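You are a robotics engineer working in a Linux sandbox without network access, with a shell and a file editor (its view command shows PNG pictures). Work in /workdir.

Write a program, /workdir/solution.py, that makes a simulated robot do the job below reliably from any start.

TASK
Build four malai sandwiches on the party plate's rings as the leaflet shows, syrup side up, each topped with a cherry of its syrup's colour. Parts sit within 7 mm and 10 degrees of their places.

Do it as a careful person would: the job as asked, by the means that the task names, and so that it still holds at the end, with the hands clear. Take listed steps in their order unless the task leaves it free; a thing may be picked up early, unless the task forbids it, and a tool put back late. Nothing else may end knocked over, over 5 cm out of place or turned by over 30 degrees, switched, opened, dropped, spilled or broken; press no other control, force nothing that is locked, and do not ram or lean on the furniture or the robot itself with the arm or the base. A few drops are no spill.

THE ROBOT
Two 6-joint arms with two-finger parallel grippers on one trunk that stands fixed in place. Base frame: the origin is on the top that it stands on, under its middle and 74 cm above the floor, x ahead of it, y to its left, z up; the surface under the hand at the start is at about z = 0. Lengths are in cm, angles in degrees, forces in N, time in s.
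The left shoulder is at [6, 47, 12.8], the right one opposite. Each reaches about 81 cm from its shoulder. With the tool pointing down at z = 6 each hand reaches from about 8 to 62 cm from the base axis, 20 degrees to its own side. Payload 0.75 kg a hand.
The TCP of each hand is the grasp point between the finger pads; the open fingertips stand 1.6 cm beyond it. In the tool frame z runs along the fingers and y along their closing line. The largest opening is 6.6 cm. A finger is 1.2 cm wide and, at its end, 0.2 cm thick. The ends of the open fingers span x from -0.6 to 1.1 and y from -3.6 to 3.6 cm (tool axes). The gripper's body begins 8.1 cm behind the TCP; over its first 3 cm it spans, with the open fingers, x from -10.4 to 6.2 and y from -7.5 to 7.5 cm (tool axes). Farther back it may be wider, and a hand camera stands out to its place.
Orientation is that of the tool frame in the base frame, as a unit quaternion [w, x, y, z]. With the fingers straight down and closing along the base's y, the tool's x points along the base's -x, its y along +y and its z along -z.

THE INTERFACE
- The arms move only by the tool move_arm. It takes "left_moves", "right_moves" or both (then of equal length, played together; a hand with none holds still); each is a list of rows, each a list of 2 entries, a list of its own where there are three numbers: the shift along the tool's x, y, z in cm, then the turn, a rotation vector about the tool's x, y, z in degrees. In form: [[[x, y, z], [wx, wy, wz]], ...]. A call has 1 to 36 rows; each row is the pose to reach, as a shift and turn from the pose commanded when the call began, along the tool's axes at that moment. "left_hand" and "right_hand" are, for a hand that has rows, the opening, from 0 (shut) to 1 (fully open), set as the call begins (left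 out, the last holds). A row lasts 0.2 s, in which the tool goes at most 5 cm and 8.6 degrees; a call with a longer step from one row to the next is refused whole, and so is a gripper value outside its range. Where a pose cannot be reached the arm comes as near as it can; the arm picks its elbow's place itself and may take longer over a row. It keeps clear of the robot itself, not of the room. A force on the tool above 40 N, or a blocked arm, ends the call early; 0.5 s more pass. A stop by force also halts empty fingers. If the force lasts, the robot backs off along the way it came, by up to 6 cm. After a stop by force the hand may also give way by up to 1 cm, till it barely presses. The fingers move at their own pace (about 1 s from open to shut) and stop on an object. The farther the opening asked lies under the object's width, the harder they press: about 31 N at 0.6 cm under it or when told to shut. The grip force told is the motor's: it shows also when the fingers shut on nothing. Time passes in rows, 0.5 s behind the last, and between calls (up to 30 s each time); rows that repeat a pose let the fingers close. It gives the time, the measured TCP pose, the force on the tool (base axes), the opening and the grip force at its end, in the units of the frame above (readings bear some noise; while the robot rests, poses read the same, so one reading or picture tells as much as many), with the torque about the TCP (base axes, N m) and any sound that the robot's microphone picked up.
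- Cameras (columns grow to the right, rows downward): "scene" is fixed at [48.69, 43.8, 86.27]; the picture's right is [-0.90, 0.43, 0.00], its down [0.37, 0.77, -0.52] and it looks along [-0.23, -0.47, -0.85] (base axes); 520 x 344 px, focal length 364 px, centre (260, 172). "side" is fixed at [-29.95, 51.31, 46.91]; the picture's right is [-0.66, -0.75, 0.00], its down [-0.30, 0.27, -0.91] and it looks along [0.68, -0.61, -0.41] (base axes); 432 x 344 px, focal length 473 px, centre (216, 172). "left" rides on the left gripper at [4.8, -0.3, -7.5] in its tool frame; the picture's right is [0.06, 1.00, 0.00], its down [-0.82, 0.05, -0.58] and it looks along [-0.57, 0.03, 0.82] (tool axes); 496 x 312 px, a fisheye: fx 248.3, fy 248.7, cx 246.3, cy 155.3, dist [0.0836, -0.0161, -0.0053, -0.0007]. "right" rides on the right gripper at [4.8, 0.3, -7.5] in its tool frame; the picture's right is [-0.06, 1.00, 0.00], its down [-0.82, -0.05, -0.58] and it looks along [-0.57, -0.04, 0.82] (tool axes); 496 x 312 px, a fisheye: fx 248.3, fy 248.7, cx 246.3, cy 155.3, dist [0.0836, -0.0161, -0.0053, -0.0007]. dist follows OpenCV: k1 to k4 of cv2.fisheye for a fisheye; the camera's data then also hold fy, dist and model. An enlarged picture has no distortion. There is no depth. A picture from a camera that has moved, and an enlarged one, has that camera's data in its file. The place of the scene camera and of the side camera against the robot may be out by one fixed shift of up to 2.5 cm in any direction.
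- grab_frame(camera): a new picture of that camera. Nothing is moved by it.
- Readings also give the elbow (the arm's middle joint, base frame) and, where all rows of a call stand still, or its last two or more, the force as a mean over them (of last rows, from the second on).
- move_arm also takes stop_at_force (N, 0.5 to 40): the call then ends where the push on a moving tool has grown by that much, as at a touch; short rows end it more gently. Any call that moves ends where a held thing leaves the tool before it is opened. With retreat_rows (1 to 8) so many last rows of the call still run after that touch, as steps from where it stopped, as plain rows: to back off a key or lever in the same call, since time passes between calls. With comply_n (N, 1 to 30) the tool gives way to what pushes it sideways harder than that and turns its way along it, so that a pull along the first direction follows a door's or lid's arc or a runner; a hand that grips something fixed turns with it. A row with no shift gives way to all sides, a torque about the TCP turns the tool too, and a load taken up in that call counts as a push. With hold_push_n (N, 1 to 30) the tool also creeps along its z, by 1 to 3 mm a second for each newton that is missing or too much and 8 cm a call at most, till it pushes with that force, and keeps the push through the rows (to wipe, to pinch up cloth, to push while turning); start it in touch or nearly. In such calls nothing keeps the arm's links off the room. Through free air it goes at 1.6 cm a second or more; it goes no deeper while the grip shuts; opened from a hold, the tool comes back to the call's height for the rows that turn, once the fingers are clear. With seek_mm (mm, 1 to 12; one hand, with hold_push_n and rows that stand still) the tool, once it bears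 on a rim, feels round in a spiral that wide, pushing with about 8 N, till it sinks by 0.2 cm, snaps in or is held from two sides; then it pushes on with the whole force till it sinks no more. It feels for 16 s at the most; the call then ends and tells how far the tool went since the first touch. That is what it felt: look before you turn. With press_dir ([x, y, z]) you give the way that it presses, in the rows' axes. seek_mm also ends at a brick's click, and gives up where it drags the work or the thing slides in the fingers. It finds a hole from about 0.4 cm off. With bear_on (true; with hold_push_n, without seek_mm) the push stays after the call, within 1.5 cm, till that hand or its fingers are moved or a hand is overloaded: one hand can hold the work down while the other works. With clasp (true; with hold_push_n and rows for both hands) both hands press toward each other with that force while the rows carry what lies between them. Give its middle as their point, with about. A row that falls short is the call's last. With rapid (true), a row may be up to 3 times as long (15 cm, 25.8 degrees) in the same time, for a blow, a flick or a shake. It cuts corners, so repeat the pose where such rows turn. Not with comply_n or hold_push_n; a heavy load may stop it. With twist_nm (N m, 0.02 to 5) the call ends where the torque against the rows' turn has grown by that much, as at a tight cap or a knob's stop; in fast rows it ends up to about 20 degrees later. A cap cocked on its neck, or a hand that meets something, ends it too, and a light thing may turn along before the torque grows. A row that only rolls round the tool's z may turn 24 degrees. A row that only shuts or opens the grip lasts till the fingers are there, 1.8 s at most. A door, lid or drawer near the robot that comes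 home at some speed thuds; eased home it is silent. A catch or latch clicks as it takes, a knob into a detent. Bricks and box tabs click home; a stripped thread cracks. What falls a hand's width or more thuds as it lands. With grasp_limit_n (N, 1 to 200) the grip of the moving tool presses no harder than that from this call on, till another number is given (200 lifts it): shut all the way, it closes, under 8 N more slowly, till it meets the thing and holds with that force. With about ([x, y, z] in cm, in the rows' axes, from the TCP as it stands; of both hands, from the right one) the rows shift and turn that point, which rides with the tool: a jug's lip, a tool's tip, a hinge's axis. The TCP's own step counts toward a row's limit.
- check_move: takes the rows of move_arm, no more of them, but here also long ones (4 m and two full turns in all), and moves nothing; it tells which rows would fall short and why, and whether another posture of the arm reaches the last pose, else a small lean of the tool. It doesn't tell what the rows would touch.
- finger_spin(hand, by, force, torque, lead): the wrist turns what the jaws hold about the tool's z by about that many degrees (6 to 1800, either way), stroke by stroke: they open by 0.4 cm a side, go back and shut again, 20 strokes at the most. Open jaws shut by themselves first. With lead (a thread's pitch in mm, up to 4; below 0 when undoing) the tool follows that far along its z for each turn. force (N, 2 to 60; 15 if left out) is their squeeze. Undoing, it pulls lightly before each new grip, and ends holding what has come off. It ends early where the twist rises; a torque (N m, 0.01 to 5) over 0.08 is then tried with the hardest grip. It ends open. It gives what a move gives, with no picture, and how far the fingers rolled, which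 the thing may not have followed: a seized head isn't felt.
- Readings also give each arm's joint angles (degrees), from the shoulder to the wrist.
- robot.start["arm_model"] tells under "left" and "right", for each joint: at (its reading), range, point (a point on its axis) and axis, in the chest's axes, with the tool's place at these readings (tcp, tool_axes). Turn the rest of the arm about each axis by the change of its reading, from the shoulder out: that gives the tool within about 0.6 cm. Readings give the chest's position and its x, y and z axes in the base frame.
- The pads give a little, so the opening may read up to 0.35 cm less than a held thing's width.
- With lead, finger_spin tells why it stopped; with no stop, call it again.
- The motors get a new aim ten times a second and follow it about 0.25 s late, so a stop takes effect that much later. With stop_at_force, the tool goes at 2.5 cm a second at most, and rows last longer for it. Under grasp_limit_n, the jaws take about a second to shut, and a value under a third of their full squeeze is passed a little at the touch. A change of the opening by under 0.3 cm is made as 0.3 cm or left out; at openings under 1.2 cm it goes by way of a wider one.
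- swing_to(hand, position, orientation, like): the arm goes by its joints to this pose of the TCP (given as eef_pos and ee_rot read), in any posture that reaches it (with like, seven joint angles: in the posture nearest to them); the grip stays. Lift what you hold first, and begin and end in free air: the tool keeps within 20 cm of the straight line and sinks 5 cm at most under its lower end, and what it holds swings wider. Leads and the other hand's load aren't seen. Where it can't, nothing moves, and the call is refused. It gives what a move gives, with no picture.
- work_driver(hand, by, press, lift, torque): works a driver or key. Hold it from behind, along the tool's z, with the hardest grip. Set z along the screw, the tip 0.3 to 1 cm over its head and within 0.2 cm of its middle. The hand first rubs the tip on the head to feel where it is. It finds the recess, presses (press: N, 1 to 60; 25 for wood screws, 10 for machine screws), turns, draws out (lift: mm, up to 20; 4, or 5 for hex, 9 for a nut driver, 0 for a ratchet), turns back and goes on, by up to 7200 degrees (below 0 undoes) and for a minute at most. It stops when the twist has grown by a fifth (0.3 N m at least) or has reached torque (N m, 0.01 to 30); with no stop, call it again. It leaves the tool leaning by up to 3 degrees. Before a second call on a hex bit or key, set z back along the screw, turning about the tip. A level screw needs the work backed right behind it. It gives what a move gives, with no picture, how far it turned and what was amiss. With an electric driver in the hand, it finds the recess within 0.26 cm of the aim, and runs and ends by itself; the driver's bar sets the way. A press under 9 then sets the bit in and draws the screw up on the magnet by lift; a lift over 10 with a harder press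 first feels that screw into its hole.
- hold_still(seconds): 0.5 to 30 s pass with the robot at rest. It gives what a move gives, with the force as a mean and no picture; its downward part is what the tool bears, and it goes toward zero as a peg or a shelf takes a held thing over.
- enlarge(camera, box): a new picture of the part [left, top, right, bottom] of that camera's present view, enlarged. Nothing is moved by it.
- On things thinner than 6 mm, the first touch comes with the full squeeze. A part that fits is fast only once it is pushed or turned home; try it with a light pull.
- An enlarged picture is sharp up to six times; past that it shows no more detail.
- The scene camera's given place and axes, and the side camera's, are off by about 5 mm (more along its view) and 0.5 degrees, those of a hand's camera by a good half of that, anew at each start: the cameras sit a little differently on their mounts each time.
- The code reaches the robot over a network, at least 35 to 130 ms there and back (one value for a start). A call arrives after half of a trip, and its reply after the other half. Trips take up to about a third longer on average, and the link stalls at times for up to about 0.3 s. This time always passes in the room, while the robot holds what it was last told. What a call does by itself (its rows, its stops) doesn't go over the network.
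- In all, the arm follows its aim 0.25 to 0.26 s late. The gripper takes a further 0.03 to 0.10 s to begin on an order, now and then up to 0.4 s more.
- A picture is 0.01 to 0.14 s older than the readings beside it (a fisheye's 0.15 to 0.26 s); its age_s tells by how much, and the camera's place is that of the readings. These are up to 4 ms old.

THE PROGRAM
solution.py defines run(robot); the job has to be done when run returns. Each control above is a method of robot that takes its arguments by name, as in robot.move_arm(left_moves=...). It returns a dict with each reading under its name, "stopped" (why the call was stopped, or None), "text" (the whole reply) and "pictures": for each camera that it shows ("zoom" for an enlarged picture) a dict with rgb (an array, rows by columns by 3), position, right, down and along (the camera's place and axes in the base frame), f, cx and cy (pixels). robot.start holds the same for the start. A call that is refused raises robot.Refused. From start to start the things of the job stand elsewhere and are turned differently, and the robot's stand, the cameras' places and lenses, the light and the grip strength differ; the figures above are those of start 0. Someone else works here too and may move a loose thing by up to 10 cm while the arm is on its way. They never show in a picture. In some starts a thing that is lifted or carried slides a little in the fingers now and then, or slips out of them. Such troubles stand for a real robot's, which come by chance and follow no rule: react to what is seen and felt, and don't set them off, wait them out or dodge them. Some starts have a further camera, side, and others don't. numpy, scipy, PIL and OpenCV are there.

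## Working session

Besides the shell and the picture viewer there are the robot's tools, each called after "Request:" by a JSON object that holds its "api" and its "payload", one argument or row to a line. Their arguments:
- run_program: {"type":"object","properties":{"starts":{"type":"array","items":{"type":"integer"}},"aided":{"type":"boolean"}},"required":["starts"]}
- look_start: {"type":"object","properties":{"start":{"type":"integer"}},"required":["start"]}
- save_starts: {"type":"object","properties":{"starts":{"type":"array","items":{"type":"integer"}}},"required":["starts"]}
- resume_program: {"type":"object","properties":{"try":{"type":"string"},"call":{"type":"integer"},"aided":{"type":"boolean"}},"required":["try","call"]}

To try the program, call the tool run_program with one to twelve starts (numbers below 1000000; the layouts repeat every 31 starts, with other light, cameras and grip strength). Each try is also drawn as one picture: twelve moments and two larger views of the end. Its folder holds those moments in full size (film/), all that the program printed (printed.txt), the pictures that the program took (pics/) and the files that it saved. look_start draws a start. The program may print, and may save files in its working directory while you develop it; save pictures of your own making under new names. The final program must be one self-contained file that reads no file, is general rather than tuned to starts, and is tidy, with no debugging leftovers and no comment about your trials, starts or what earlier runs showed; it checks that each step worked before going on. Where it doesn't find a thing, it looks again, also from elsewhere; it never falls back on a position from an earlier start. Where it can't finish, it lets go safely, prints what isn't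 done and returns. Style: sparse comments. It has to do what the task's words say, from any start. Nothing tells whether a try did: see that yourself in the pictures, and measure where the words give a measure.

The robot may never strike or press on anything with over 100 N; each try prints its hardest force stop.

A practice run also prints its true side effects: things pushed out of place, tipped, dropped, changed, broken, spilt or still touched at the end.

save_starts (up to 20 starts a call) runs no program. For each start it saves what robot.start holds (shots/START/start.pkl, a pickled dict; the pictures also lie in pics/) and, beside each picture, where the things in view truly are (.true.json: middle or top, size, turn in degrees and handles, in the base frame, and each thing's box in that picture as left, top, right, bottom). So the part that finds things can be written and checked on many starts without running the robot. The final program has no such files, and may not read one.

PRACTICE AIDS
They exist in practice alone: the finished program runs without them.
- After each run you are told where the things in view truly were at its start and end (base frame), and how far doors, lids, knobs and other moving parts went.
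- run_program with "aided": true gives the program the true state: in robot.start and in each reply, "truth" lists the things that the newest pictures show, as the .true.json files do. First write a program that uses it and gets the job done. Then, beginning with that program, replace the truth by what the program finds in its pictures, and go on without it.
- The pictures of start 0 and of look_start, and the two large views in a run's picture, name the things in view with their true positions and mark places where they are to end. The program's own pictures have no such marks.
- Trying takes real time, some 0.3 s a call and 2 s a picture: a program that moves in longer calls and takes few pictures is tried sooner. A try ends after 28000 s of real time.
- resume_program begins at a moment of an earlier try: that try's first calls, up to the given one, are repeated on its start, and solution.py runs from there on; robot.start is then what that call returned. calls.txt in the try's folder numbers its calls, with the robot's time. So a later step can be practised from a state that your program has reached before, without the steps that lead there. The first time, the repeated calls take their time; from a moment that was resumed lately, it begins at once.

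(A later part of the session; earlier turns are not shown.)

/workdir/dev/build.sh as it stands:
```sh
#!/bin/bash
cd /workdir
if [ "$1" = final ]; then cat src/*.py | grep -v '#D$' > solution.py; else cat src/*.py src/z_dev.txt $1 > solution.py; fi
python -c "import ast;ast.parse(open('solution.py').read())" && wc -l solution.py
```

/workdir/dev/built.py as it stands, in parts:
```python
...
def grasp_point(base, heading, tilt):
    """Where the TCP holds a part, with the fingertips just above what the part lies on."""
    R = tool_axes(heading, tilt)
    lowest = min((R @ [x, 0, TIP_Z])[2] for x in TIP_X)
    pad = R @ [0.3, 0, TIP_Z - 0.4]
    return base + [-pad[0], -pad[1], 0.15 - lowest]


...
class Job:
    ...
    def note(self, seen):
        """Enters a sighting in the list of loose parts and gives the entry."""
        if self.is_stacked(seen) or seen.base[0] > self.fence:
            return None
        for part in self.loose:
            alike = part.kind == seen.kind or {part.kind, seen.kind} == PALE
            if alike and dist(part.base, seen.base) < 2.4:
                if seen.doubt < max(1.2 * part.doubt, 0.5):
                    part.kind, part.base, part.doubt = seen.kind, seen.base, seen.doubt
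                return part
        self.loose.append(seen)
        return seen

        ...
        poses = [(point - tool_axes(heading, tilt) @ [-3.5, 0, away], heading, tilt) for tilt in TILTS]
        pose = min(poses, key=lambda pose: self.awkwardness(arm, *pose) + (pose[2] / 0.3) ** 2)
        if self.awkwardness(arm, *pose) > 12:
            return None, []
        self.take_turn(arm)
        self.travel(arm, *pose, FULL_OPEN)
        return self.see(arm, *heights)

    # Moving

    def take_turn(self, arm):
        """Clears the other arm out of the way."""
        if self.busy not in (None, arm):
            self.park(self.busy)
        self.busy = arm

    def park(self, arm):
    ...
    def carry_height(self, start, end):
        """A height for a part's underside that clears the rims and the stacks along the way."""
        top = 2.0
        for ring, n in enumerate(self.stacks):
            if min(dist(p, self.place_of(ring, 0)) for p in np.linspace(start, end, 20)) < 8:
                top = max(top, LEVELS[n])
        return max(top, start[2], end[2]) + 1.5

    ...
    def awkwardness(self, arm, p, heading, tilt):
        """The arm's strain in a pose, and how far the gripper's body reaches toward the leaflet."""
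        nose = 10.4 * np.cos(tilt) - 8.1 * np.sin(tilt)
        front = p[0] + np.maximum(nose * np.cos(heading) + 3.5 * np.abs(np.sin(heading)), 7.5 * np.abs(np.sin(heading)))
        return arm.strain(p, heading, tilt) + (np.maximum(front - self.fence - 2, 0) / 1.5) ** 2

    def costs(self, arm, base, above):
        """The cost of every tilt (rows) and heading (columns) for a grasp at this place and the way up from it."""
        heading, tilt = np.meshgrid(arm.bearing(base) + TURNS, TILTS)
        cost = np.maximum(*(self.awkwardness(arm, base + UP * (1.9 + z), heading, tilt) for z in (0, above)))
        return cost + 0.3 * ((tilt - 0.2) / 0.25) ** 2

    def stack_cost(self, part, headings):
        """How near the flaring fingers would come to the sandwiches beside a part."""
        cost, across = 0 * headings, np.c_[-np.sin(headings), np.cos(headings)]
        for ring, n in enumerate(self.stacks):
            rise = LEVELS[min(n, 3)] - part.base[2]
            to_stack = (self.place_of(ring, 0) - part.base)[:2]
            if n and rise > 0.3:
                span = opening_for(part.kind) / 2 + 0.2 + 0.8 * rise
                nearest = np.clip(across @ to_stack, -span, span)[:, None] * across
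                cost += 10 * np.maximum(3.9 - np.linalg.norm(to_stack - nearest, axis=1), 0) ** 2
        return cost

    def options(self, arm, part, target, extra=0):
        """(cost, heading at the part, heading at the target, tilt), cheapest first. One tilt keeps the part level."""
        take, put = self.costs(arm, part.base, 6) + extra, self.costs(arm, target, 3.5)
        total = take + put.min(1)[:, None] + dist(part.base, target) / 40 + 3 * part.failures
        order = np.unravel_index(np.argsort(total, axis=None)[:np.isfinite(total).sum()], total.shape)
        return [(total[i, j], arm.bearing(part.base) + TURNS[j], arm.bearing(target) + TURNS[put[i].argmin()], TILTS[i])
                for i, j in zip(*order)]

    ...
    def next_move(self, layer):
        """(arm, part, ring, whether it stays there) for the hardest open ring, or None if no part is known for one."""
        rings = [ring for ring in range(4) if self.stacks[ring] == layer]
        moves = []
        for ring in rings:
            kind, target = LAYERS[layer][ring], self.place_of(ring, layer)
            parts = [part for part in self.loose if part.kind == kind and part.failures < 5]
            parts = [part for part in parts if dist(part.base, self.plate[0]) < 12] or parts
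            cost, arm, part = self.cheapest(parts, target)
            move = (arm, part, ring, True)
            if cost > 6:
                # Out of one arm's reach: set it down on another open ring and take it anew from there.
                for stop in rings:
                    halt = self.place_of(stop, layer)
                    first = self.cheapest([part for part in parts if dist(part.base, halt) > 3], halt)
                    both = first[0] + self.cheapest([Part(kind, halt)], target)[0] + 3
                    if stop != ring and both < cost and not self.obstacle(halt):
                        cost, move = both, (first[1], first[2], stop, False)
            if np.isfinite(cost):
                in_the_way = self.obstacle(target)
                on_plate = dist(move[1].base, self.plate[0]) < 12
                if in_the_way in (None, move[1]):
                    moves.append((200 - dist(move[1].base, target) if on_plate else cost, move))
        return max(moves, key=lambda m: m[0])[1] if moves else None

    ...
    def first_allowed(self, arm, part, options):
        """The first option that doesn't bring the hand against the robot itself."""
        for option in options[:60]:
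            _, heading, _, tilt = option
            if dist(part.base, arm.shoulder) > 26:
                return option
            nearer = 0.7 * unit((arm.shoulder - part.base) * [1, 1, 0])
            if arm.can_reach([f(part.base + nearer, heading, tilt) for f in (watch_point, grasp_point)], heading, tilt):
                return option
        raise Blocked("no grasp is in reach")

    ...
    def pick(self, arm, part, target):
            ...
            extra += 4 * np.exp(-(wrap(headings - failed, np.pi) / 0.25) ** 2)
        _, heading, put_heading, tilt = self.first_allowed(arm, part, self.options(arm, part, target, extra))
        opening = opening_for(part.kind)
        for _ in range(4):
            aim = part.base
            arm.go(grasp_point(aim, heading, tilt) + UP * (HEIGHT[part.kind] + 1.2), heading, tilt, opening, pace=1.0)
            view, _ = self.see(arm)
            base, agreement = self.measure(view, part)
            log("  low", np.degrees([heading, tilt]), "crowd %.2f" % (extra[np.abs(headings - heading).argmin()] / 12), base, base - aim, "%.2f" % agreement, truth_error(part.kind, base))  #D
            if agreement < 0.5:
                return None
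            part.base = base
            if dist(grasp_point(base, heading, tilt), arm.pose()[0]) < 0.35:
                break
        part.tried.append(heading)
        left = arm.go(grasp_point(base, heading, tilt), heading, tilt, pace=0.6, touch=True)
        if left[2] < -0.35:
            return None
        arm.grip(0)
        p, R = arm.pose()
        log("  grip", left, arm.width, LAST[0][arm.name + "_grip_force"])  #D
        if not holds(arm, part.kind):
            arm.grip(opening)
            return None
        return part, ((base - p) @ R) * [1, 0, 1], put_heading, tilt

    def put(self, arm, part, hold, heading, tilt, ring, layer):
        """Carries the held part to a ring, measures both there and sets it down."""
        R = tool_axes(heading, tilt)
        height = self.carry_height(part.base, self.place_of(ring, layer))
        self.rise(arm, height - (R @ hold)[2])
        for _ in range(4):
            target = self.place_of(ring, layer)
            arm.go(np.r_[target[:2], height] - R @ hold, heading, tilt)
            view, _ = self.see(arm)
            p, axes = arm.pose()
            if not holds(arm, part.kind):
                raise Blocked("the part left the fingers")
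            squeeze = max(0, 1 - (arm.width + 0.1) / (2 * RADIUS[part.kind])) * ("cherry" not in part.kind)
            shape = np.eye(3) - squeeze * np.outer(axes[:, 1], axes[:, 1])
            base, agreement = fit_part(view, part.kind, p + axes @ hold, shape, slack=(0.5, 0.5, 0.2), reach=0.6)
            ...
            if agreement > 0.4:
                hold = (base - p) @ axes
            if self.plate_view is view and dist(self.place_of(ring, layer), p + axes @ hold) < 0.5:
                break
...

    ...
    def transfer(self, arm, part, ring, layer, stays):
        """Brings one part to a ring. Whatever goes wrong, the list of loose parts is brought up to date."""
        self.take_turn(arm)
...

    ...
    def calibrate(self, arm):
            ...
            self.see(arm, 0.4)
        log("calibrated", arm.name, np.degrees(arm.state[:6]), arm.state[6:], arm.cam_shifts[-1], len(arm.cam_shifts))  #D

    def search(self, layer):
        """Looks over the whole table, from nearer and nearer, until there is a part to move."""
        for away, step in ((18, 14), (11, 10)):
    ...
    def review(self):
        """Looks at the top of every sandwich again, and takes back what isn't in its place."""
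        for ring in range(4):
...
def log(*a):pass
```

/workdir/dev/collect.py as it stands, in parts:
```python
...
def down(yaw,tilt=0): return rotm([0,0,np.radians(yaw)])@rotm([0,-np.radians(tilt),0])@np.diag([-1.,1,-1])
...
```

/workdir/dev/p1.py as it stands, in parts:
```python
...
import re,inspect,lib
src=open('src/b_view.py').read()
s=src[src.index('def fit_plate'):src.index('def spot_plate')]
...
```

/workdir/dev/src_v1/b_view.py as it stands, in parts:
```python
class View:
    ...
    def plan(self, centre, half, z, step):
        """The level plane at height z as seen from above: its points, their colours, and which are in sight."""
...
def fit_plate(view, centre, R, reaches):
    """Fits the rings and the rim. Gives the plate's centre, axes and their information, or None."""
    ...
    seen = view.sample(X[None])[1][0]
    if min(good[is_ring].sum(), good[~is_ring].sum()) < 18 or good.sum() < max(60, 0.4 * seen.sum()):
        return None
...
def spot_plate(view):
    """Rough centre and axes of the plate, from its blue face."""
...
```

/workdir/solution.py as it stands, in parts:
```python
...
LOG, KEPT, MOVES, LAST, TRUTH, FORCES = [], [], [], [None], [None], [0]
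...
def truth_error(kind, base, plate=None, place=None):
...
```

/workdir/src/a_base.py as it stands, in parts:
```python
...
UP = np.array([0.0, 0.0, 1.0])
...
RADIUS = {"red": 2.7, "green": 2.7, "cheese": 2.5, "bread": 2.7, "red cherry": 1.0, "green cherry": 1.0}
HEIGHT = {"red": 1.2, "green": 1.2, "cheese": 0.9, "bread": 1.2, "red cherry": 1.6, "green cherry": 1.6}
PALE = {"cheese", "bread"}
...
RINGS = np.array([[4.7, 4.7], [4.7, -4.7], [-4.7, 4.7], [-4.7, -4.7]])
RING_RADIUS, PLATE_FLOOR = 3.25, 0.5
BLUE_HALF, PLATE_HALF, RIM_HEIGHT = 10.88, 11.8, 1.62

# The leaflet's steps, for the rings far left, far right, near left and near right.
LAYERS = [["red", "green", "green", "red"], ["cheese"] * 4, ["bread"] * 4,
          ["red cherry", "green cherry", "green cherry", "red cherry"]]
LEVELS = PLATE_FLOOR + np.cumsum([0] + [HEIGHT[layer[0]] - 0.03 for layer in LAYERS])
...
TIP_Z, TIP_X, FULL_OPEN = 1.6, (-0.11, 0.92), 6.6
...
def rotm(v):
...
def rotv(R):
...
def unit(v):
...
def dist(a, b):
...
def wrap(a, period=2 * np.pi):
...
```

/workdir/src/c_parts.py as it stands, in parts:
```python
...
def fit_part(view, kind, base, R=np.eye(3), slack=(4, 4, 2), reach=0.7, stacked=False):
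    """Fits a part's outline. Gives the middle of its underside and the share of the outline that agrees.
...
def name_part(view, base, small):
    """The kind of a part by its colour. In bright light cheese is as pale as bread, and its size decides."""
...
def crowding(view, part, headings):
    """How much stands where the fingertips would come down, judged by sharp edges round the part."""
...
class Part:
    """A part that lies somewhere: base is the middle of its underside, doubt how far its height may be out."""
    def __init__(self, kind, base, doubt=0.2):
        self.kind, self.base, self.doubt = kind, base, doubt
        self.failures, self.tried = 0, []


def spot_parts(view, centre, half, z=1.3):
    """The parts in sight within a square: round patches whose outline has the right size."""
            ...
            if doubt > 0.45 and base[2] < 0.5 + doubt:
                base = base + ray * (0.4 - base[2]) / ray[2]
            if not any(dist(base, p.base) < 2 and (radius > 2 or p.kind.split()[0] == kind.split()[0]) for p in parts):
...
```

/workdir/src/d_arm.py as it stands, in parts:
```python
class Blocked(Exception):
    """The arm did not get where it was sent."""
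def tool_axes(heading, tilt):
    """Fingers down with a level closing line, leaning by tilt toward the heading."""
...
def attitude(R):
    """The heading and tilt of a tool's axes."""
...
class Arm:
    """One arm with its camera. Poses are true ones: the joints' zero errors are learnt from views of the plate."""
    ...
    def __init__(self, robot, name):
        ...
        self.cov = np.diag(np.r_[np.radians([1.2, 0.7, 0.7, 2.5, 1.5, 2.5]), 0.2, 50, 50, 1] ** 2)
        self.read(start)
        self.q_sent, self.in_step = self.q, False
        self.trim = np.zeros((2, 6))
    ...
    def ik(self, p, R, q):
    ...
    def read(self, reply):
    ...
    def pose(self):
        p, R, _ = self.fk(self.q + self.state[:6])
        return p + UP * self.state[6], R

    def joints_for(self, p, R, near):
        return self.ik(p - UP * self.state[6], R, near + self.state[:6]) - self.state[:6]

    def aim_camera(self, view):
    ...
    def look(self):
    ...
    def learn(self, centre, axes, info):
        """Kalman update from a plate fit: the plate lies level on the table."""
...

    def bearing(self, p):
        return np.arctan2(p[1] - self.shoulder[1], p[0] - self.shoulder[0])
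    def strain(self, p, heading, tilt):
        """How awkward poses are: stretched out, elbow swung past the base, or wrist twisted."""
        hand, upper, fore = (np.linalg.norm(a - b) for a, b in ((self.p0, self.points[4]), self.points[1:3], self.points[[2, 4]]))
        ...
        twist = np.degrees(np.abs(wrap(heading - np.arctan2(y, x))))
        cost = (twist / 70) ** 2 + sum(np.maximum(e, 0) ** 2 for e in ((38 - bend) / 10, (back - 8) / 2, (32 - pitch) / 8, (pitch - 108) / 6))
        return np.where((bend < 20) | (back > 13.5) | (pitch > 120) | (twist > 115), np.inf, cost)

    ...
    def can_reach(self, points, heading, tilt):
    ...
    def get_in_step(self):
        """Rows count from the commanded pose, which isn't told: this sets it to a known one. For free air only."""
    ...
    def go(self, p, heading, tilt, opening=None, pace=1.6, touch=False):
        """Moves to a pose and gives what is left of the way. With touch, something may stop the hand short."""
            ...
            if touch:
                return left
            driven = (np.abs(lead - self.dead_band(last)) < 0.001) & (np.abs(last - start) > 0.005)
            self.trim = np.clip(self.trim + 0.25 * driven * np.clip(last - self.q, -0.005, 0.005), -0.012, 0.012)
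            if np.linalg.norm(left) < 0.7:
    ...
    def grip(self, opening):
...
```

View /workdir/runs/011_start1/film.png

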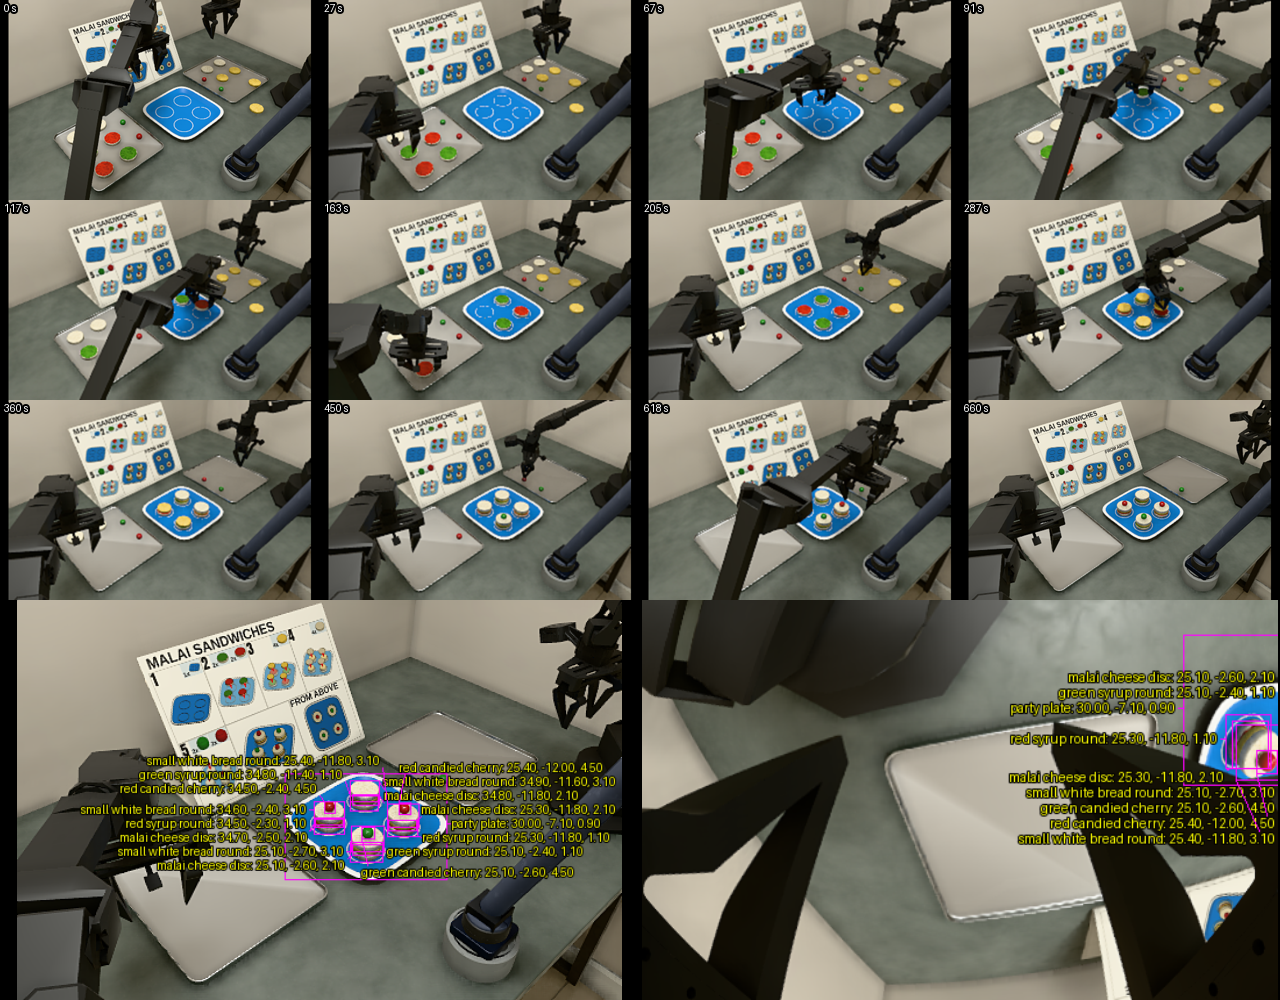

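```bash
cd /workdir && rm -rf dev/src_v2 && cp -r src dev/src_v2 && python - <<'EOF'
import re
def sub(f,a,b,n=1):
    s=open(f).read(); assert s.count(a)>=1,(f,a); open(f,'w').write(s.replace(a,b) if n==0 else s.replace(a,b,n))
sub('src/a_base.py','RING_RADIUS, PLATE_FLOOR = 3.25, 0.5','RING_NAMES = ["far left", "far right", "near left", "near right"]\nRING_RADIUS, PLATE_FLOOR, TRAY_FLOOR = 3.25, 0.5, 0.4')
sub('src/a_base.py',"# The leaflet's steps, for the rings far left, far right, near left and near right.","# The leaflet's steps, ring by ring.")
sub('src/b_view.py','''    if min(good[is_ring].sum(), good[~is_ring].sum()) < 18 or good.sum() < max(60, 0.4 * seen.sum()):''','''    if good[is_ring].sum() < 12 or good[~is_ring].sum() < 15 or good.sum() < max(48, 0.38 * seen.sum()):''')
sub('src/c_parts.py','''        self.failures, self.tried = 0, []
''','''        self.failures, self.tried = 0, []
        self.clearance = 0.3 if "cherry" in kind else 0.15
''')
sub('src/c_parts.py','def spot_parts(view, centre, half, z=1.3):','def spot_parts(view, centre, half, z):')
sub('src/c_parts.py','base = base + ray * (0.4 - base[2]) / ray[2]','base = base + ray * (TRAY_FLOOR - base[2]) / ray[2]')
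f='src/d_arm.py'
sub(f,'''        self.read(start)
''','''        self.shift = np.zeros(2)
        self.read(start)
''')
sub(f,'return p + UP * self.state[6], R','return p + np.r_[self.shift, self.state[6]], R')
sub(f,'self.ik(p - UP * self.state[6], R,','self.ik(p - np.r_[self.shift, self.state[6]], R,')
sub(f,'''    def bearing(self, p):''','''    def agree_on(self, centre):
        """Shifts this arm's frame so that the plate lies there in it."""
        self.shift = self.shift + centre - self.state[7:9]
        self.state[7:9] = centre

    def bearing(self, p):''')
sub(f,'''"""How awkward poses are: stretched out, elbow swung past the base, or wrist twisted."""''','''"""How awkward poses are: stretched out, folded up, elbow swung past the base, or wrist twisted."""''')
sub(f,'''        cost = (twist / 70) ** 2 + sum(np.maximum(e, 0) ** 2 for e in ((38 - bend) / 10, (back - 8) / 2, (32 - pitch) / 8, (pitch - 108) / 6))
        return np.where((bend < 20) | (back > 13.5) | (pitch > 120) | (twist > 115), np.inf, cost)''','''        excess = (38 - bend) / 10, (14 - r) / 2, (back - 8) / 2, (32 - pitch) / 8, (pitch - 108) / 6
        cost = (twist / 70) ** 2 + sum(np.maximum(e, 0) ** 2 for e in excess)
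        return np.where((bend < 20) | (r < 10) | (back > 13.5) | (pitch > 120) | (twist > 115), np.inf, cost)''')
sub(f,'''                return left
        raise Blocked("the hand does not arrive")''','''                return left
            self.get_in_step()
        raise Blocked("the hand does not arrive")''')
EOF
cat > src/e_job.py <<'EOF'
TILTS = np.radians([-20, -12, -5, 3, 10, 15, 20, 25])
TURNS = np.radians(np.arange(-100, 101, 5))


def grasp_point(base, heading, tilt, clearance=0.15):
    """Where the TCP holds a part, with the fingertips just above what the part lies on."""
    R = tool_axes(heading, tilt)
    lowest = min((R @ [x, 0, TIP_Z])[2] for x in TIP_X)
    pad = R @ [0.3, 0, TIP_Z - 0.4]
    return base + [-pad[0], -pad[1], clearance - lowest]


def watch_point(base, heading, tilt):
    return grasp_point(base, heading, tilt) - 6.5 * tool_axes(heading, tilt)[:, 2]


def opening_for(kind):
    return 2 * RADIUS[kind] + (1.3 if "cherry" in kind else 0.9)


def holds(arm, kind):
    return -1.3 < arm.width - 2 * RADIUS[kind] < 0.4


def alike(a, b):
    return a == b or {a, b} == PALE


class Job:
    def __init__(self, robot):
        self.arms = [Arm(robot, "left"), Arm(robot, "right")]
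        self.busy = None
        self.grasp = None
        self.plate, self.plate_view = None, None
        self.layer, self.stacks = 0, [0] * 4
        self.tries = np.zeros((len(LAYERS), 4), int)
        self.loose = []
        # How far ahead the table is known to be free; the leaflet stands beyond.
        self.fence = np.inf

    # Seeing

    def place_of(self, ring, layer):
        centre, R = self.plate
        return centre + R @ [*RINGS[ring], LEVELS[layer]]

    def top_of(self, ring):
        """The surface on which a further part would lie."""
        return self.place_of(ring, min(self.stacks[ring], len(LAYERS) - 1))

    def over_plate(self, p, margin=0):
        return self.plate is not None and dist(p, self.plate[0]) < PLATE_HALF + margin

    def track_plate(self, arm, view):
        fit = self.plate and fit_plate(view, *self.plate, (12, 6, 3, 2))
        if not fit and (rough := spot_plate(view)):
            fit = fit_plate(view, *rough, (30, 20, 12, 6, 3, 2))
        if not fit:
            return
        centre, R, info = fit
        yaw = rotv(self.plate[1])[2] if self.plate else 0
        R = R @ rotm(UP * np.round((yaw - rotv(R)[2]) / (np.pi / 2)) * np.pi / 2)
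        pos, axes = view.pos, view.R
        arm.learn(centre, R, info)
        arm.aim_camera(view)
        turn = view.R @ axes.T
        if self.plate is None or dist(pos, centre) < 20 or dist(self.plate[0], centre) > 2.5:
            self.plate, self.plate_view = (view.pos + turn @ (centre - pos), turn @ R), view

    def is_stacked(self, seen):
        """Whether a sighting must be one of the parts already in place."""
        for ring, n in enumerate(self.stacks):
            away, depth = dist(seen.base, self.top_of(ring)), self.top_of(ring)[2] - seen.base[2]
            if n and away < 3.2 and depth > (1.5 if "cherry" in seen.kind else 0.45):
                return True
            if n == len(LAYERS) and away < 1.5 and seen.kind == LAYERS[-1][ring]:
                return True
        return False

    def note(self, view, seen):
        """Enters a sighting in the list of loose parts and gives the entry."""
        if seen.base[0] > self.fence:
            return None
        if max(self.stacks) and self.over_plate(seen.base, 2 * seen.doubt - 1):
            # Among the sandwiches only a part of the present layer can be loose, and only a near view tells.
            kinds = LAYERS[self.layer]
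            if {seen.kind, kinds[0]} == PALE:
                seen = Part(kinds[0], fit_part(view, kinds[0], seen.base, slack=(4, 4, 4))[0], seen.doubt)
            if seen.kind not in kinds or np.linalg.norm(seen.base - view.pos) > 23 or self.is_stacked(seen):
                return None
        for part in self.loose:
            if alike(part.kind, seen.kind) and dist(part.base, seen.base) < 2.4:
                if seen.doubt < max(1.2 * part.doubt, 0.5):
                    part.kind, part.base, part.doubt = seen.kind, seen.base, seen.doubt
                return part
        self.loose.append(seen)
        return seen

    def measure(self, view, part):
        """Fits a loose part anew. On a sandwich its height is known, and a cherry is too small to tell its own."""
        heights = [self.top_of(ring)[2] for ring, n in enumerate(self.stacks) if n and dist(part.base, self.top_of(ring)) < 2.6]
        if heights or "cherry" in part.kind:
            return fit_part(view, part.kind, np.r_[part.base[:2], max(heights + [TRAY_FLOOR])], stacked=True)
        return fit_part(view, part.kind, part.base, reach=0.9)

    def see(self, arm):
        view = arm.look()
        self.track_plate(arm, view)
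        return view

    def list_parts(self, arm, view):
        """Notes the loose parts in a view and gives them."""
        p = arm.pose()[0]
        heights = [TRAY_FLOOR] + [LEVELS[self.layer]] * (self.layer > 0 and self.over_plate(p, 4))
        seen = [part for z in heights for part in spot_parts(view, p, min(32, 8 + 1.2 * p[2]), z + 0.9)]
        return [part for part in dict.fromkeys(self.note(view, part) for part in seen) if part]

    def visit(self, arm, p, heading, tilt):
        """The view from a pose, or None if the hand can't get there."""
        self.take_turn(arm)
        try:
            self.travel(arm, p, heading, tilt, FULL_OPEN)
        except Blocked:
            return None
        return self.see(arm)

    def look_at(self, arm, point, away, turn=0):
        """The view of a point that far beyond the fingers, from the easiest pose."""
        heading = arm.bearing(point) + turn
        poses = [(point - tool_axes(heading, tilt) @ [-3.5, 0, away], heading, tilt) for tilt in TILTS]
        pose = min(poses, key=lambda pose: self.awkwardness(arm, *pose) + (pose[2] / 0.3) ** 2)
        return self.visit(arm, *pose) if self.awkwardness(arm, *pose) < 8 else None

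    def look_around(self, arm, spot, away=10, turn=0):
        view = self.look_at(arm, spot, away, turn)
        seen = self.list_parts(arm, view) if view else []
        log("  around", spot, [(p.kind, p.base) for p in seen])  #D
        return seen

    def locate(self, arm, ring, layer):
        """Where a layer's part lies on its ring, looked for from several sides; None if it isn't there."""
        kind = LAYERS[layer][ring]
        for turn in (0, 0.7, -0.7):
            view = self.look_at(arm, 0.65 * self.place_of(ring, layer) + 0.35 * self.plate[0], 12, turn)
            if view is not self.plate_view:
                log("  check: no plate", view)  #D
                continue
            for x, y in ((0, 0), (1.2, 0), (-1.2, 0), (0, 1.2), (0, -1.2), (1, 1), (1, -1), (-1, 1), (-1, -1)):
                base, agreement = fit_part(view, kind, self.place_of(ring, layer) + [x, y, 0], self.plate[1], stacked=True)
                log("  check", kind, ring, base - self.place_of(ring, layer), "%.2f" % agreement, name_part(view, base, "cherry" in kind), truth_error(kind, base, self.plate, 1))  #D
                if agreement > 0.6 and alike(name_part(view, base, "cherry" in kind), kind):
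                    return base
        return None

    # Moving

    def take_turn(self, arm):
        """Clears the other arm out of the way."""
        if self.busy not in (None, arm):
            self.park(self.busy)
        self.busy = arm

    def park(self, arm):
        self.travel(arm, np.array([26, 34 * arm.side, 14.0]), -0.3 * arm.side, 0, FULL_OPEN)
        self.busy = None

    def rise(self, arm, z):
        p, R = arm.pose()
        if p[2] < z - 0.4:
            arm.go(np.r_[p[:2], z], *attitude(R), pace=0.8)

    def travel(self, arm, p, heading, tilt, opening=None):
        self.rise(arm, 6.5 + 0.8 * max(self.stacks))
        if not arm.in_step:
            arm.get_in_step()
        arm.go(p, heading, tilt, opening)

    def carry_height(self, start, end):
        """A height for a part's underside that clears the rims and the stacks along the way."""
        top = 2.0
        for ring, n in enumerate(self.stacks):
            if min(dist(p, self.place_of(ring, 0)) for p in np.linspace(start, end, 20)) < 8:
                top = max(top, LEVELS[n])
        return max(top, start[2], end[2]) + 1.5

    # Planning

    def awkwardness(self, arm, p, heading, tilt):
        """The arm's strain in a pose, and how far the gripper's body reaches toward the leaflet."""
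        nose = 10.4 * np.cos(tilt) - 8.1 * np.sin(tilt)
        front = p[0] + np.maximum(nose * np.cos(heading) + 3.5 * np.abs(np.sin(heading)), 7.5 * np.abs(np.sin(heading)))
        return arm.strain(p, heading, tilt) + (np.maximum(front - self.fence - 2, 0) / 1.5) ** 2

    def costs(self, arm, base, above):
        """The cost of every tilt (rows) and heading (columns) for a grasp at this place and the way up from it."""
        heading, tilt = np.meshgrid(arm.bearing(base) + TURNS, TILTS)
        cost = np.maximum(*(self.awkwardness(arm, base + UP * (1.9 + z), heading, tilt) for z in (0, above)))
        return cost + 0.3 * ((tilt - 0.2) / 0.25) ** 2

    def stack_cost(self, part, headings):
        """How near the flaring fingers would come to the sandwiches beside a part."""
        cost, across = 0 * headings, np.c_[-np.sin(headings), np.cos(headings)]
        for ring, n in enumerate(self.stacks):
            to_stack = self.top_of(ring) - part.base
            if n and to_stack[2] > 0.3 and dist(self.top_of(ring), part.base) > 2.6:
                span = opening_for(part.kind) / 2 + 0.2 + 0.8 * to_stack[2]
                nearest = np.clip(across @ to_stack[:2], -span, span)[:, None] * across
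                cost += 10 * np.maximum(3.9 - np.linalg.norm(to_stack[:2] - nearest, axis=1), 0) ** 2
        return cost

    def options(self, arm, part, target, extra=0):
        """(cost, heading at the part, heading at the target, tilt), cheapest first. One tilt keeps the part level."""
        take, put = self.costs(arm, part.base, 6) + extra, self.costs(arm, target, 3.5)
        total = take + put.min(1)[:, None] + dist(part.base, target) / 40 + 3 * part.failures
        order = np.unravel_index(np.argsort(total, axis=None)[:np.isfinite(total).sum()], total.shape)
        return [(total[i, j], arm.bearing(part.base) + TURNS[j], arm.bearing(target) + TURNS[put[i].argmin()], TILTS[i])
                for i, j in zip(*order)]

    def cheapest(self, parts, target):
        plans = [(found[0][0], arm, part) for arm in self.arms for part in parts if (found := self.options(arm, part, target))]
        return min(plans, key=lambda plan: plan[0], default=(np.inf, None, None))

    def obstacle(self, target):
        return next((part for part in self.loose if dist(part.base, target) < RADIUS[part.kind] + 3.4), None)

    def next_move(self):
        """(arm, part, ring, whether it stays there) for the hardest open ring, or None if no part is known for one."""
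        rings = [ring for ring in range(4) if self.stacks[ring] == self.layer]
        moves = []
        for ring in rings:
            kind, target = LAYERS[self.layer][ring], self.top_of(ring)
            parts = [part for part in self.loose if part.kind == kind and part.failures < 5]
            parts = [part for part in parts if self.over_plate(part.base)] or parts
            cost, arm, part = self.cheapest(parts, target)
            stop = ring
            for other in rings * (cost > 6):
                # Out of one arm's reach: set it down on another open ring and take it anew from there.
                halt = self.top_of(other)
                first, *carrier = self.cheapest([part for part in parts if dist(part.base, halt) > 3], halt)
                both = first + self.cheapest([Part(kind, halt)], target)[0] + 3
                if other != ring and both < cost and not self.obstacle(halt):
                    cost, (arm, part), stop = both, carrier, other
            if np.isfinite(cost) and self.obstacle(target) in (None, part):
                urgency = 200 - dist(part.base, target) if self.over_plate(part.base) else cost
                moves.append((urgency, (arm, part, stop, stop == ring)))
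        return max(moves, key=lambda move: move[0])[1] if moves else None

    def first_allowed(self, arm, part, options):
        """The first option that doesn't bring the hand against the robot itself."""
        nearer = part.base + 0.7 * unit((arm.shoulder - part.base) * [1, 1, 0])
        for _, heading, put_heading, tilt in options[:60]:
            way = [point(nearer, heading, tilt) for point in (watch_point, grasp_point)]
            if dist(part.base, arm.shoulder) > 26 or arm.can_reach(way, heading, tilt):
                return heading, put_heading, tilt
        raise Blocked("no grasp is in reach")

    # Picking and placing

    def is_there(self, arm, view, part):
        """Whether a near view shows a part about where it was; if not, it is struck from the list."""
        expected = part.base
        if part in self.list_parts(arm, view):
            return True
        base, agreement = self.measure(view, part)
        if agreement > 0.5 and np.linalg.norm(base - expected) < 1.5 and not self.is_stacked(Part(part.kind, base)):
            if alike(name_part(view, base, "cherry" in part.kind), part.kind):
                part.base = base
                return True
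        self.loose.remove(part)
        return False

    def pick(self, arm, part, target):
        """Takes a part up. Gives where its base is in the tool frame and the attitude to put it down in, or None."""
        kind = part.kind
        heading, _, tilt = self.first_allowed(arm, part, self.options(arm, part, target))
        part.failures += 1
        self.travel(arm, watch_point(part.base, heading, tilt), heading, tilt, FULL_OPEN)
        view = self.see(arm)
        if not self.is_there(arm, view, part) or part.kind != kind:
            return None
        log("  hover", arm.name, np.degrees([heading, tilt]), part.base)  #D
        headings = arm.bearing(part.base) + TURNS
        extra = 12 * crowding(view, part, headings) + self.stack_cost(part, headings)
        for failed in part.tried:
            extra += 4 * np.exp(-(wrap(headings - failed, np.pi) / 0.25) ** 2)
        heading, put_heading, tilt = self.first_allowed(arm, part, self.options(arm, part, target, extra))
        for _ in range(4):
            above = grasp_point(part.base, heading, tilt, HEIGHT[kind] + 1.35)
            arm.go(above, heading, tilt, opening_for(kind), pace=1.0)
            base, agreement = self.measure(self.see(arm), part)
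            log("  low", np.degrees([heading, tilt]), "crowd %.2f" % (extra[np.abs(headings - heading).argmin()] / 12), base, base - part.base, "%.2f" % agreement, truth_error(part.kind, base))  #D
            if agreement < 0.5:
                return None
            part.base, grasp = base, grasp_point(base, heading, tilt, part.clearance)
            if dist(grasp, arm.pose()[0]) < 0.35:
                break
        part.tried.append(heading)
        if arm.go(grasp, heading, tilt, pace=0.6, touch=True)[2] < -0.35:
            return None
        arm.grip(0)
        p, R = arm.pose()
        log("  grip", grasp - p, arm.width, LAST[0][arm.name + "_grip_force"])  #D
        if not holds(arm, kind):
            # Fingers that stall early have met the floor; fingers that shut have passed over the part.
            part.clearance = np.clip(part.clearance + 0.2 * np.sign(arm.width - 2 * RADIUS[kind]), -0.1, 0.55)
            arm.grip(opening_for(kind))
            return None
        self.grasp = grasp, heading, tilt
        return ((part.base - p) @ R) * [1, 0, 1], put_heading, tilt

    def find_in_hand(self, arm, view, kind, hold):
        """Where the held part's base now is in the tool frame."""
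        if not holds(arm, kind):
            raise Blocked("the part left the fingers")
        p, R = arm.pose()
        squeeze = max(0, 1 - (arm.width + 0.1) / (2 * RADIUS[kind])) * ("cherry" not in kind)
        shape = np.eye(3) - squeeze * np.outer(R[:, 1], R[:, 1])
        base, agreement = fit_part(view, kind, p + R @ hold, shape, slack=(0.5, 0.5, 0.2), reach=0.6)
        log("  carry", "slid", (base - p) @ R - hold, "%.2f" % agreement, "plate", self.plate_view is view, truth_error(kind, base, self.plate))  #D
        return (base - p) @ R if agreement > 0.4 else hold

    def put(self, arm, part, ring, hold, heading, tilt):
        """Carries the held part to a ring, measures both there and sets it down."""
        R = tool_axes(heading, tilt)
        height = self.carry_height(part.base, self.top_of(ring))
        self.rise(arm, height - (R @ hold)[2])
        plate_seen, back = False, 0
        for _ in range(6):
            # Where too little of the plate shows from over the ring, it is measured from farther back.
            aside = back * (R[:, 0] * [1, 1, 0] + UP * 0.6)
            arm.go(np.r_[self.top_of(ring)[:2], height] - R @ hold + aside, heading, tilt)
            view = self.see(arm)
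            hold = self.find_in_hand(arm, view, part.kind, hold)
            plate_seen |= view is self.plate_view
            if plate_seen and dist(self.top_of(ring), arm.pose()[0] + arm.pose()[1] @ hold) < 0.5:
                break
            back = 0 if plate_seen else min(back + 6, 12)
        else:
            raise Blocked("the ring is not found under the part")
        left = arm.go(self.top_of(ring) - R @ hold - UP * 0.05, heading, tilt, pace=0.5, touch=True)
        log("  down", np.degrees([heading]), left, arm.width)  #D
        if left[2] < -0.6:
            raise Blocked("something lies on the ring")
        self.release(arm, part.kind)

    def release(self, arm, kind):
        arm.grip(opening_for(kind))
        self.grasp = None
        self.rise(arm, arm.pose()[0][2] + 3)

    def put_back(self, arm, part):
        """Takes a part that is still in the fingers back to where it lay. Gives the spot at which to look for it."""
        arm.grip(0)
        with suppress(Blocked):
            if holds(arm, part.kind):
                p, heading, tilt = self.grasp
                self.travel(arm, np.r_[p[:2], 6.5 + 0.8 * max(self.stacks)], heading, tilt)
                arm.go(p, heading, tilt, pace=0.5, touch=True)
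        self.release(arm, part.kind)
        return arm.pose()[0] * [1, 1, 0]

    def transfer(self, arm, part, ring, stays):
        """Brings one part to a ring. Whatever goes wrong, the list of loose parts is brought up to date."""
        self.take_turn(arm)
        try:
            if held := self.pick(arm, part, self.top_of(ring)):
                self.loose.remove(part)
                self.put(arm, part, ring, *held)
                self.tries[self.layer, ring] += stays
                tolerance = 0.4 if self.tries[self.layer, ring] < 3 else 0.55
                self.stacks[ring] += self.is_placed(arm, ring, part.kind, tolerance if stays else -1)
                return
            spot = part.base
        except Blocked:
            log("blocked", traceback.format_exc()[-160:].replace("\n", " "))  #D
            spot = self.put_back(arm, part) if self.grasp else part.base
        self.recover(arm, part.kind, spot)

    def is_placed(self, arm, ring, kind, tolerance):
        """Whether the part on top of a ring lies in its place; if not, it is listed as loose."""
        base = self.locate(arm, ring, kind)
        if base is None:
            self.recover(arm, kind, self.top_of(ring))
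            return False
        if dist(base, self.top_of(ring)) > tolerance:
            self.loose.append(Part(kind, base))
        return dist(base, self.top_of(ring)) <= tolerance

    def is_missing(self, kind):
        wanted = sum(LAYERS[self.layer][ring] == kind for ring, n in enumerate(self.stacks) if n == self.layer)
        return sum(part.kind == kind for part in self.loose) < wanted

    def recover(self, arm, kind, spot):
        """Looks round a spot, from several sides until no part of this kind is missing."""
        for away, turn in ((10, 0), (17, 0), (10, 0.9), (10, -0.9)):
            self.look_around(arm, spot, away, turn)
            if not self.is_missing(kind):
                return

    # The whole job

    def survey(self, arm):
        for x, y, z, heading, tilt in ((34, 38, 20, 0, 0), (24, 38, 20, 0, -5), (18, 32, 18, -90, -15), (24, 22, 22, 0, -5), (34, 22, 20, 0, 0)):
            if view := self.visit(arm, np.array([x, y * arm.side, z], float), np.radians(heading * arm.side), np.radians(tilt)):
                self.list_parts(arm, view)

    def find_plate(self, arm):
        for x, y in ((30, 0), (30, -12), (30, 12), (20, 0), (40, 0)):
            if self.plate is None:
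                self.look_at(arm, np.array([x, y, 0.0]), 18)
        if self.plate is None:
            raise Blocked("the plate is not found")

    def calibrate(self, arm):
        """Shows the plate to an arm's camera from three sides."""
        good = 0
        for back, z, turn, tilt in ((9, 12, 0.6, 0.25), (10, 14, 0, 0), (8, 10, -0.5, 0.25), (6, 15, 0.3, 0.1), (10, 11, -0.3, 0.1)):
            centre = self.plate[0] * [1, 1, 0]
            p = centre + back * unit((arm.shoulder - centre) * [1, 1, 0]) + UP * z
            if view := self.visit(arm, p, arm.bearing(centre) + turn * arm.side, tilt):
                self.list_parts(arm, view)
                good += view is self.plate_view
            if good == 3:
                break
        log("calibrated", arm.name, good, np.degrees(arm.state[:6]), arm.state[6:], arm.cam_shifts[-1], len(arm.cam_shifts))  #D
        if not good:
            raise Blocked(f"the {arm.name} camera does not find the plate")

    def prepare(self):
        for arm in self.arms:
            self.see(arm)
            self.park(arm)
        for arm in self.arms[::-1]:
            self.survey(arm)
            self.find_plate(arm)
            self.calibrate(arm)
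        left, right = (arm.state[7:9].copy() for arm in self.arms)
        if dist(left, right) < 3:
            for arm in self.arms:
                arm.agree_on((left + right) / 2)
            self.plate = self.plate[0] + np.r_[self.busy.shift, 0], self.plate[1]
        self.fence = max([part.base[0] + 5 for part in self.loose if "cherry" not in part.kind] + [self.plate[0][0] + 14])
        self.loose = [part for part in self.loose if part.base[0] < self.fence]
        log("parts", len(self.loose), [(p.kind, *p.base.round(1).tolist()) for p in self.loose], "plate", self.plate[0])  #D

    def search(self):
        """Looks over the whole table, from nearer and nearer, until there is a part to move."""
        log("search")  #D
        for away, step in ((18, 14), (11, 10)):
            spots = [np.array([x, y, 0.0]) for x in np.arange(14, self.fence, step) for y in np.arange(-50, 46, step)]
            for arm in sorted(self.arms, key=lambda arm: arm is not self.busy):
                mine = [spot for spot in spots if (spot[1] - self.plate[0][1]) * arm.side > -step / 2 and dist(spot, arm.shoulder) > 17]
                while mine:
                    mine.sort(key=lambda spot: dist(spot, arm.pose()[0]))
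                    if self.look_around(arm, mine.pop(0), away) and (move := self.next_move()):
                        return move
        raise Blocked("a part is not found or can't be taken")

    def review(self):
        """Looks at the top of every sandwich again, and takes back what isn't in its place."""
        for ring, kind in enumerate(LAYERS[self.layer]):
            self.stacks[ring] -= 1
            self.stacks[ring] += self.is_placed(self.busy, ring, kind, 0.6)

    def build(self):
        self.prepare()
        for _ in range(48):
            arm, part, ring, stays = self.next_move() or self.search()
            log("MOVE", arm.name, part.kind, part.base, "to", ring, stays)  #D
            self.transfer(arm, part, ring, stays)
            if min(self.stacks) > self.layer:
                self.review()
            if min(self.stacks) == len(LAYERS):
                return
            if min(self.stacks) > self.layer:
                self.loose = [part for part in self.loose if part.kind not in LAYERS[self.layer] or not self.over_plate(part.base)]
                self.layer += 1
        raise Blocked("too many tries")

    def finish(self):
        """Clears the hands away and tells what is left to do."""
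        if self.busy:
            with suppress(Blocked):
                self.park(self.busy)
        for ring, n in enumerate(self.stacks):
            if n < len(LAYERS):
                print(f"Not done: the {RING_NAMES[ring]} sandwich lacks", ", ".join(layer[ring] for layer in LAYERS[n:]))
        log("END", self.stacks)  #D


def run(robot):
    job = Job(robot)
    try:
        job.build()
    except Blocked as reason:
        print("Stopped:", reason)
    job.finish()
EOF
python - <<'EOF'
f='/workdir/src/e_job.py'
s=open(f).read()
a=s.index('    def locate(');b=s.index('    # Moving')
s=s[:a]+'''    def locate(self, arm, ring, kind):
        """Where the part that was put on a ring lies, looked for from several sides; None if it isn't there."""
        for turn in (0, 0.7, -0.7):
            view = self.look_at(arm, 0.65 * self.top_of(ring) + 0.35 * self.plate[0], 12, turn)
            if view is not self.plate_view:
                log("  check: no plate", view)  #D
                continue
            for x, y in ((0, 0), (1.2, 0), (-1.2, 0), (0, 1.2), (0, -1.2), (1, 1), (1, -1), (-1, 1), (-1, -1)):
                base, agreement = fit_part(view, kind, self.top_of(ring) + [x, y, 0], self.plate[1], stacked=True)
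                log("  check", kind, ring, base - self.top_of(ring), "%.2f" % agreement, name_part(view, base, "cherry" in kind), truth_error(kind, base, self.plate, 1))  #D
                if agreement > 0.6 and alike(name_part(view, base, "cherry" in kind), kind):
                    return base
        return None

'''+s[b:]
s=s.replace("for other in rings * (cost > 6):","for other in rings if cost > 6 else []:")
s=s.replace("heights = [TRAY_FLOOR] + [LEVELS[self.layer]] * (self.layer > 0 and self.over_plate(p, 4))","heights = [TRAY_FLOOR, LEVELS[self.layer]] if self.layer and self.over_plate(p, 4) else [TRAY_FLOOR]")
open(f,'w').write(s)
EOF
cat > dev/sum.py <<'EOF'
# summary of runs: events, and true errors of the accepted placements
import sys,re,glob,numpy as np
W=int(sys.argv[2]) if len(sys.argv)>2 else 140
for d in sorted(glob.glob('/workdir/runs/'+sys.argv[1]+'_*')):
    L=open(d+'/log.txt').read().split('\n')
    ev=[l[:W] for l in L if re.search(r'!!|blocked|SOUND|around|Error|no plate|search',l)]
    last={};est={}
    for l in L:
        m=re.search(r'check (red cherry|green cherry|\w+) (\d) \[(.*?)\]',l)
        if m:
            k=('cherry' if 'cherry' in m[1] else 'syrup' if m[1] in('red','green') else m[1],m[2])
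            est[k]=np.hypot(*map(float,m[3].split()[:2]))
            t=re.search(r'TRUE off \[(.*?)\]',l)
            if t:last[k]=np.hypot(*map(float,t[1].split()[:2]))
    f=lambda D:' '.join('%.2f'%max([v for k,v in D.items() if k[0]==n],default=-1) for n in('syrup','cheese','bread','cherry'))
    P=[l for l in L if ' parts ' in l]
    print('==',d.split('/')[-1],'parts',P and P[0].split()[2],'moves',sum('MOVE' in l for l in L),'noplate',sum('plate False' in l for l in L),'true',f(last),'est',f(est),[l for l in L if l][-1][:40])
    for l in ev[:int(sys.argv[3]) if len(sys.argv)>3 else 6]:print('    ',l)
EOF
dev/build.sh
```

```text
1160 solution.py
```

```bash
cd /workdir && python - <<'EOF'
f='/workdir/src/e_job.py'
s=open(f).read()
s=s.replace('''        heading, _, tilt = self.first_allowed(arm, part, self.options(arm, part, target))
        part.failures += 1
''','''        part.failures += 1
        heading, _, tilt = self.first_allowed(arm, part, self.options(arm, part, target))
''')
s=s.replace('''        if left[2] < -0.6:
            raise Blocked("something lies on the ring")
''','''        if left[2] < -0.6:
            raise Blocked("the part does not come down")
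''')
s=s.replace('''            spot = self.put_back(arm, part) if self.grasp else part.base
        self.recover(arm, part.kind, spot)
''','''            spot = self.put_back(arm, part) if self.grasp else part.base
            if part not in self.loose:
                self.recover(arm, part.kind, spot)
                spot = self.top_of(ring)
        self.recover(arm, part.kind, spot)
''')
open(f,'w').write(s)
EOF
dev/build.sh
```

```text
1163 solution.py
```

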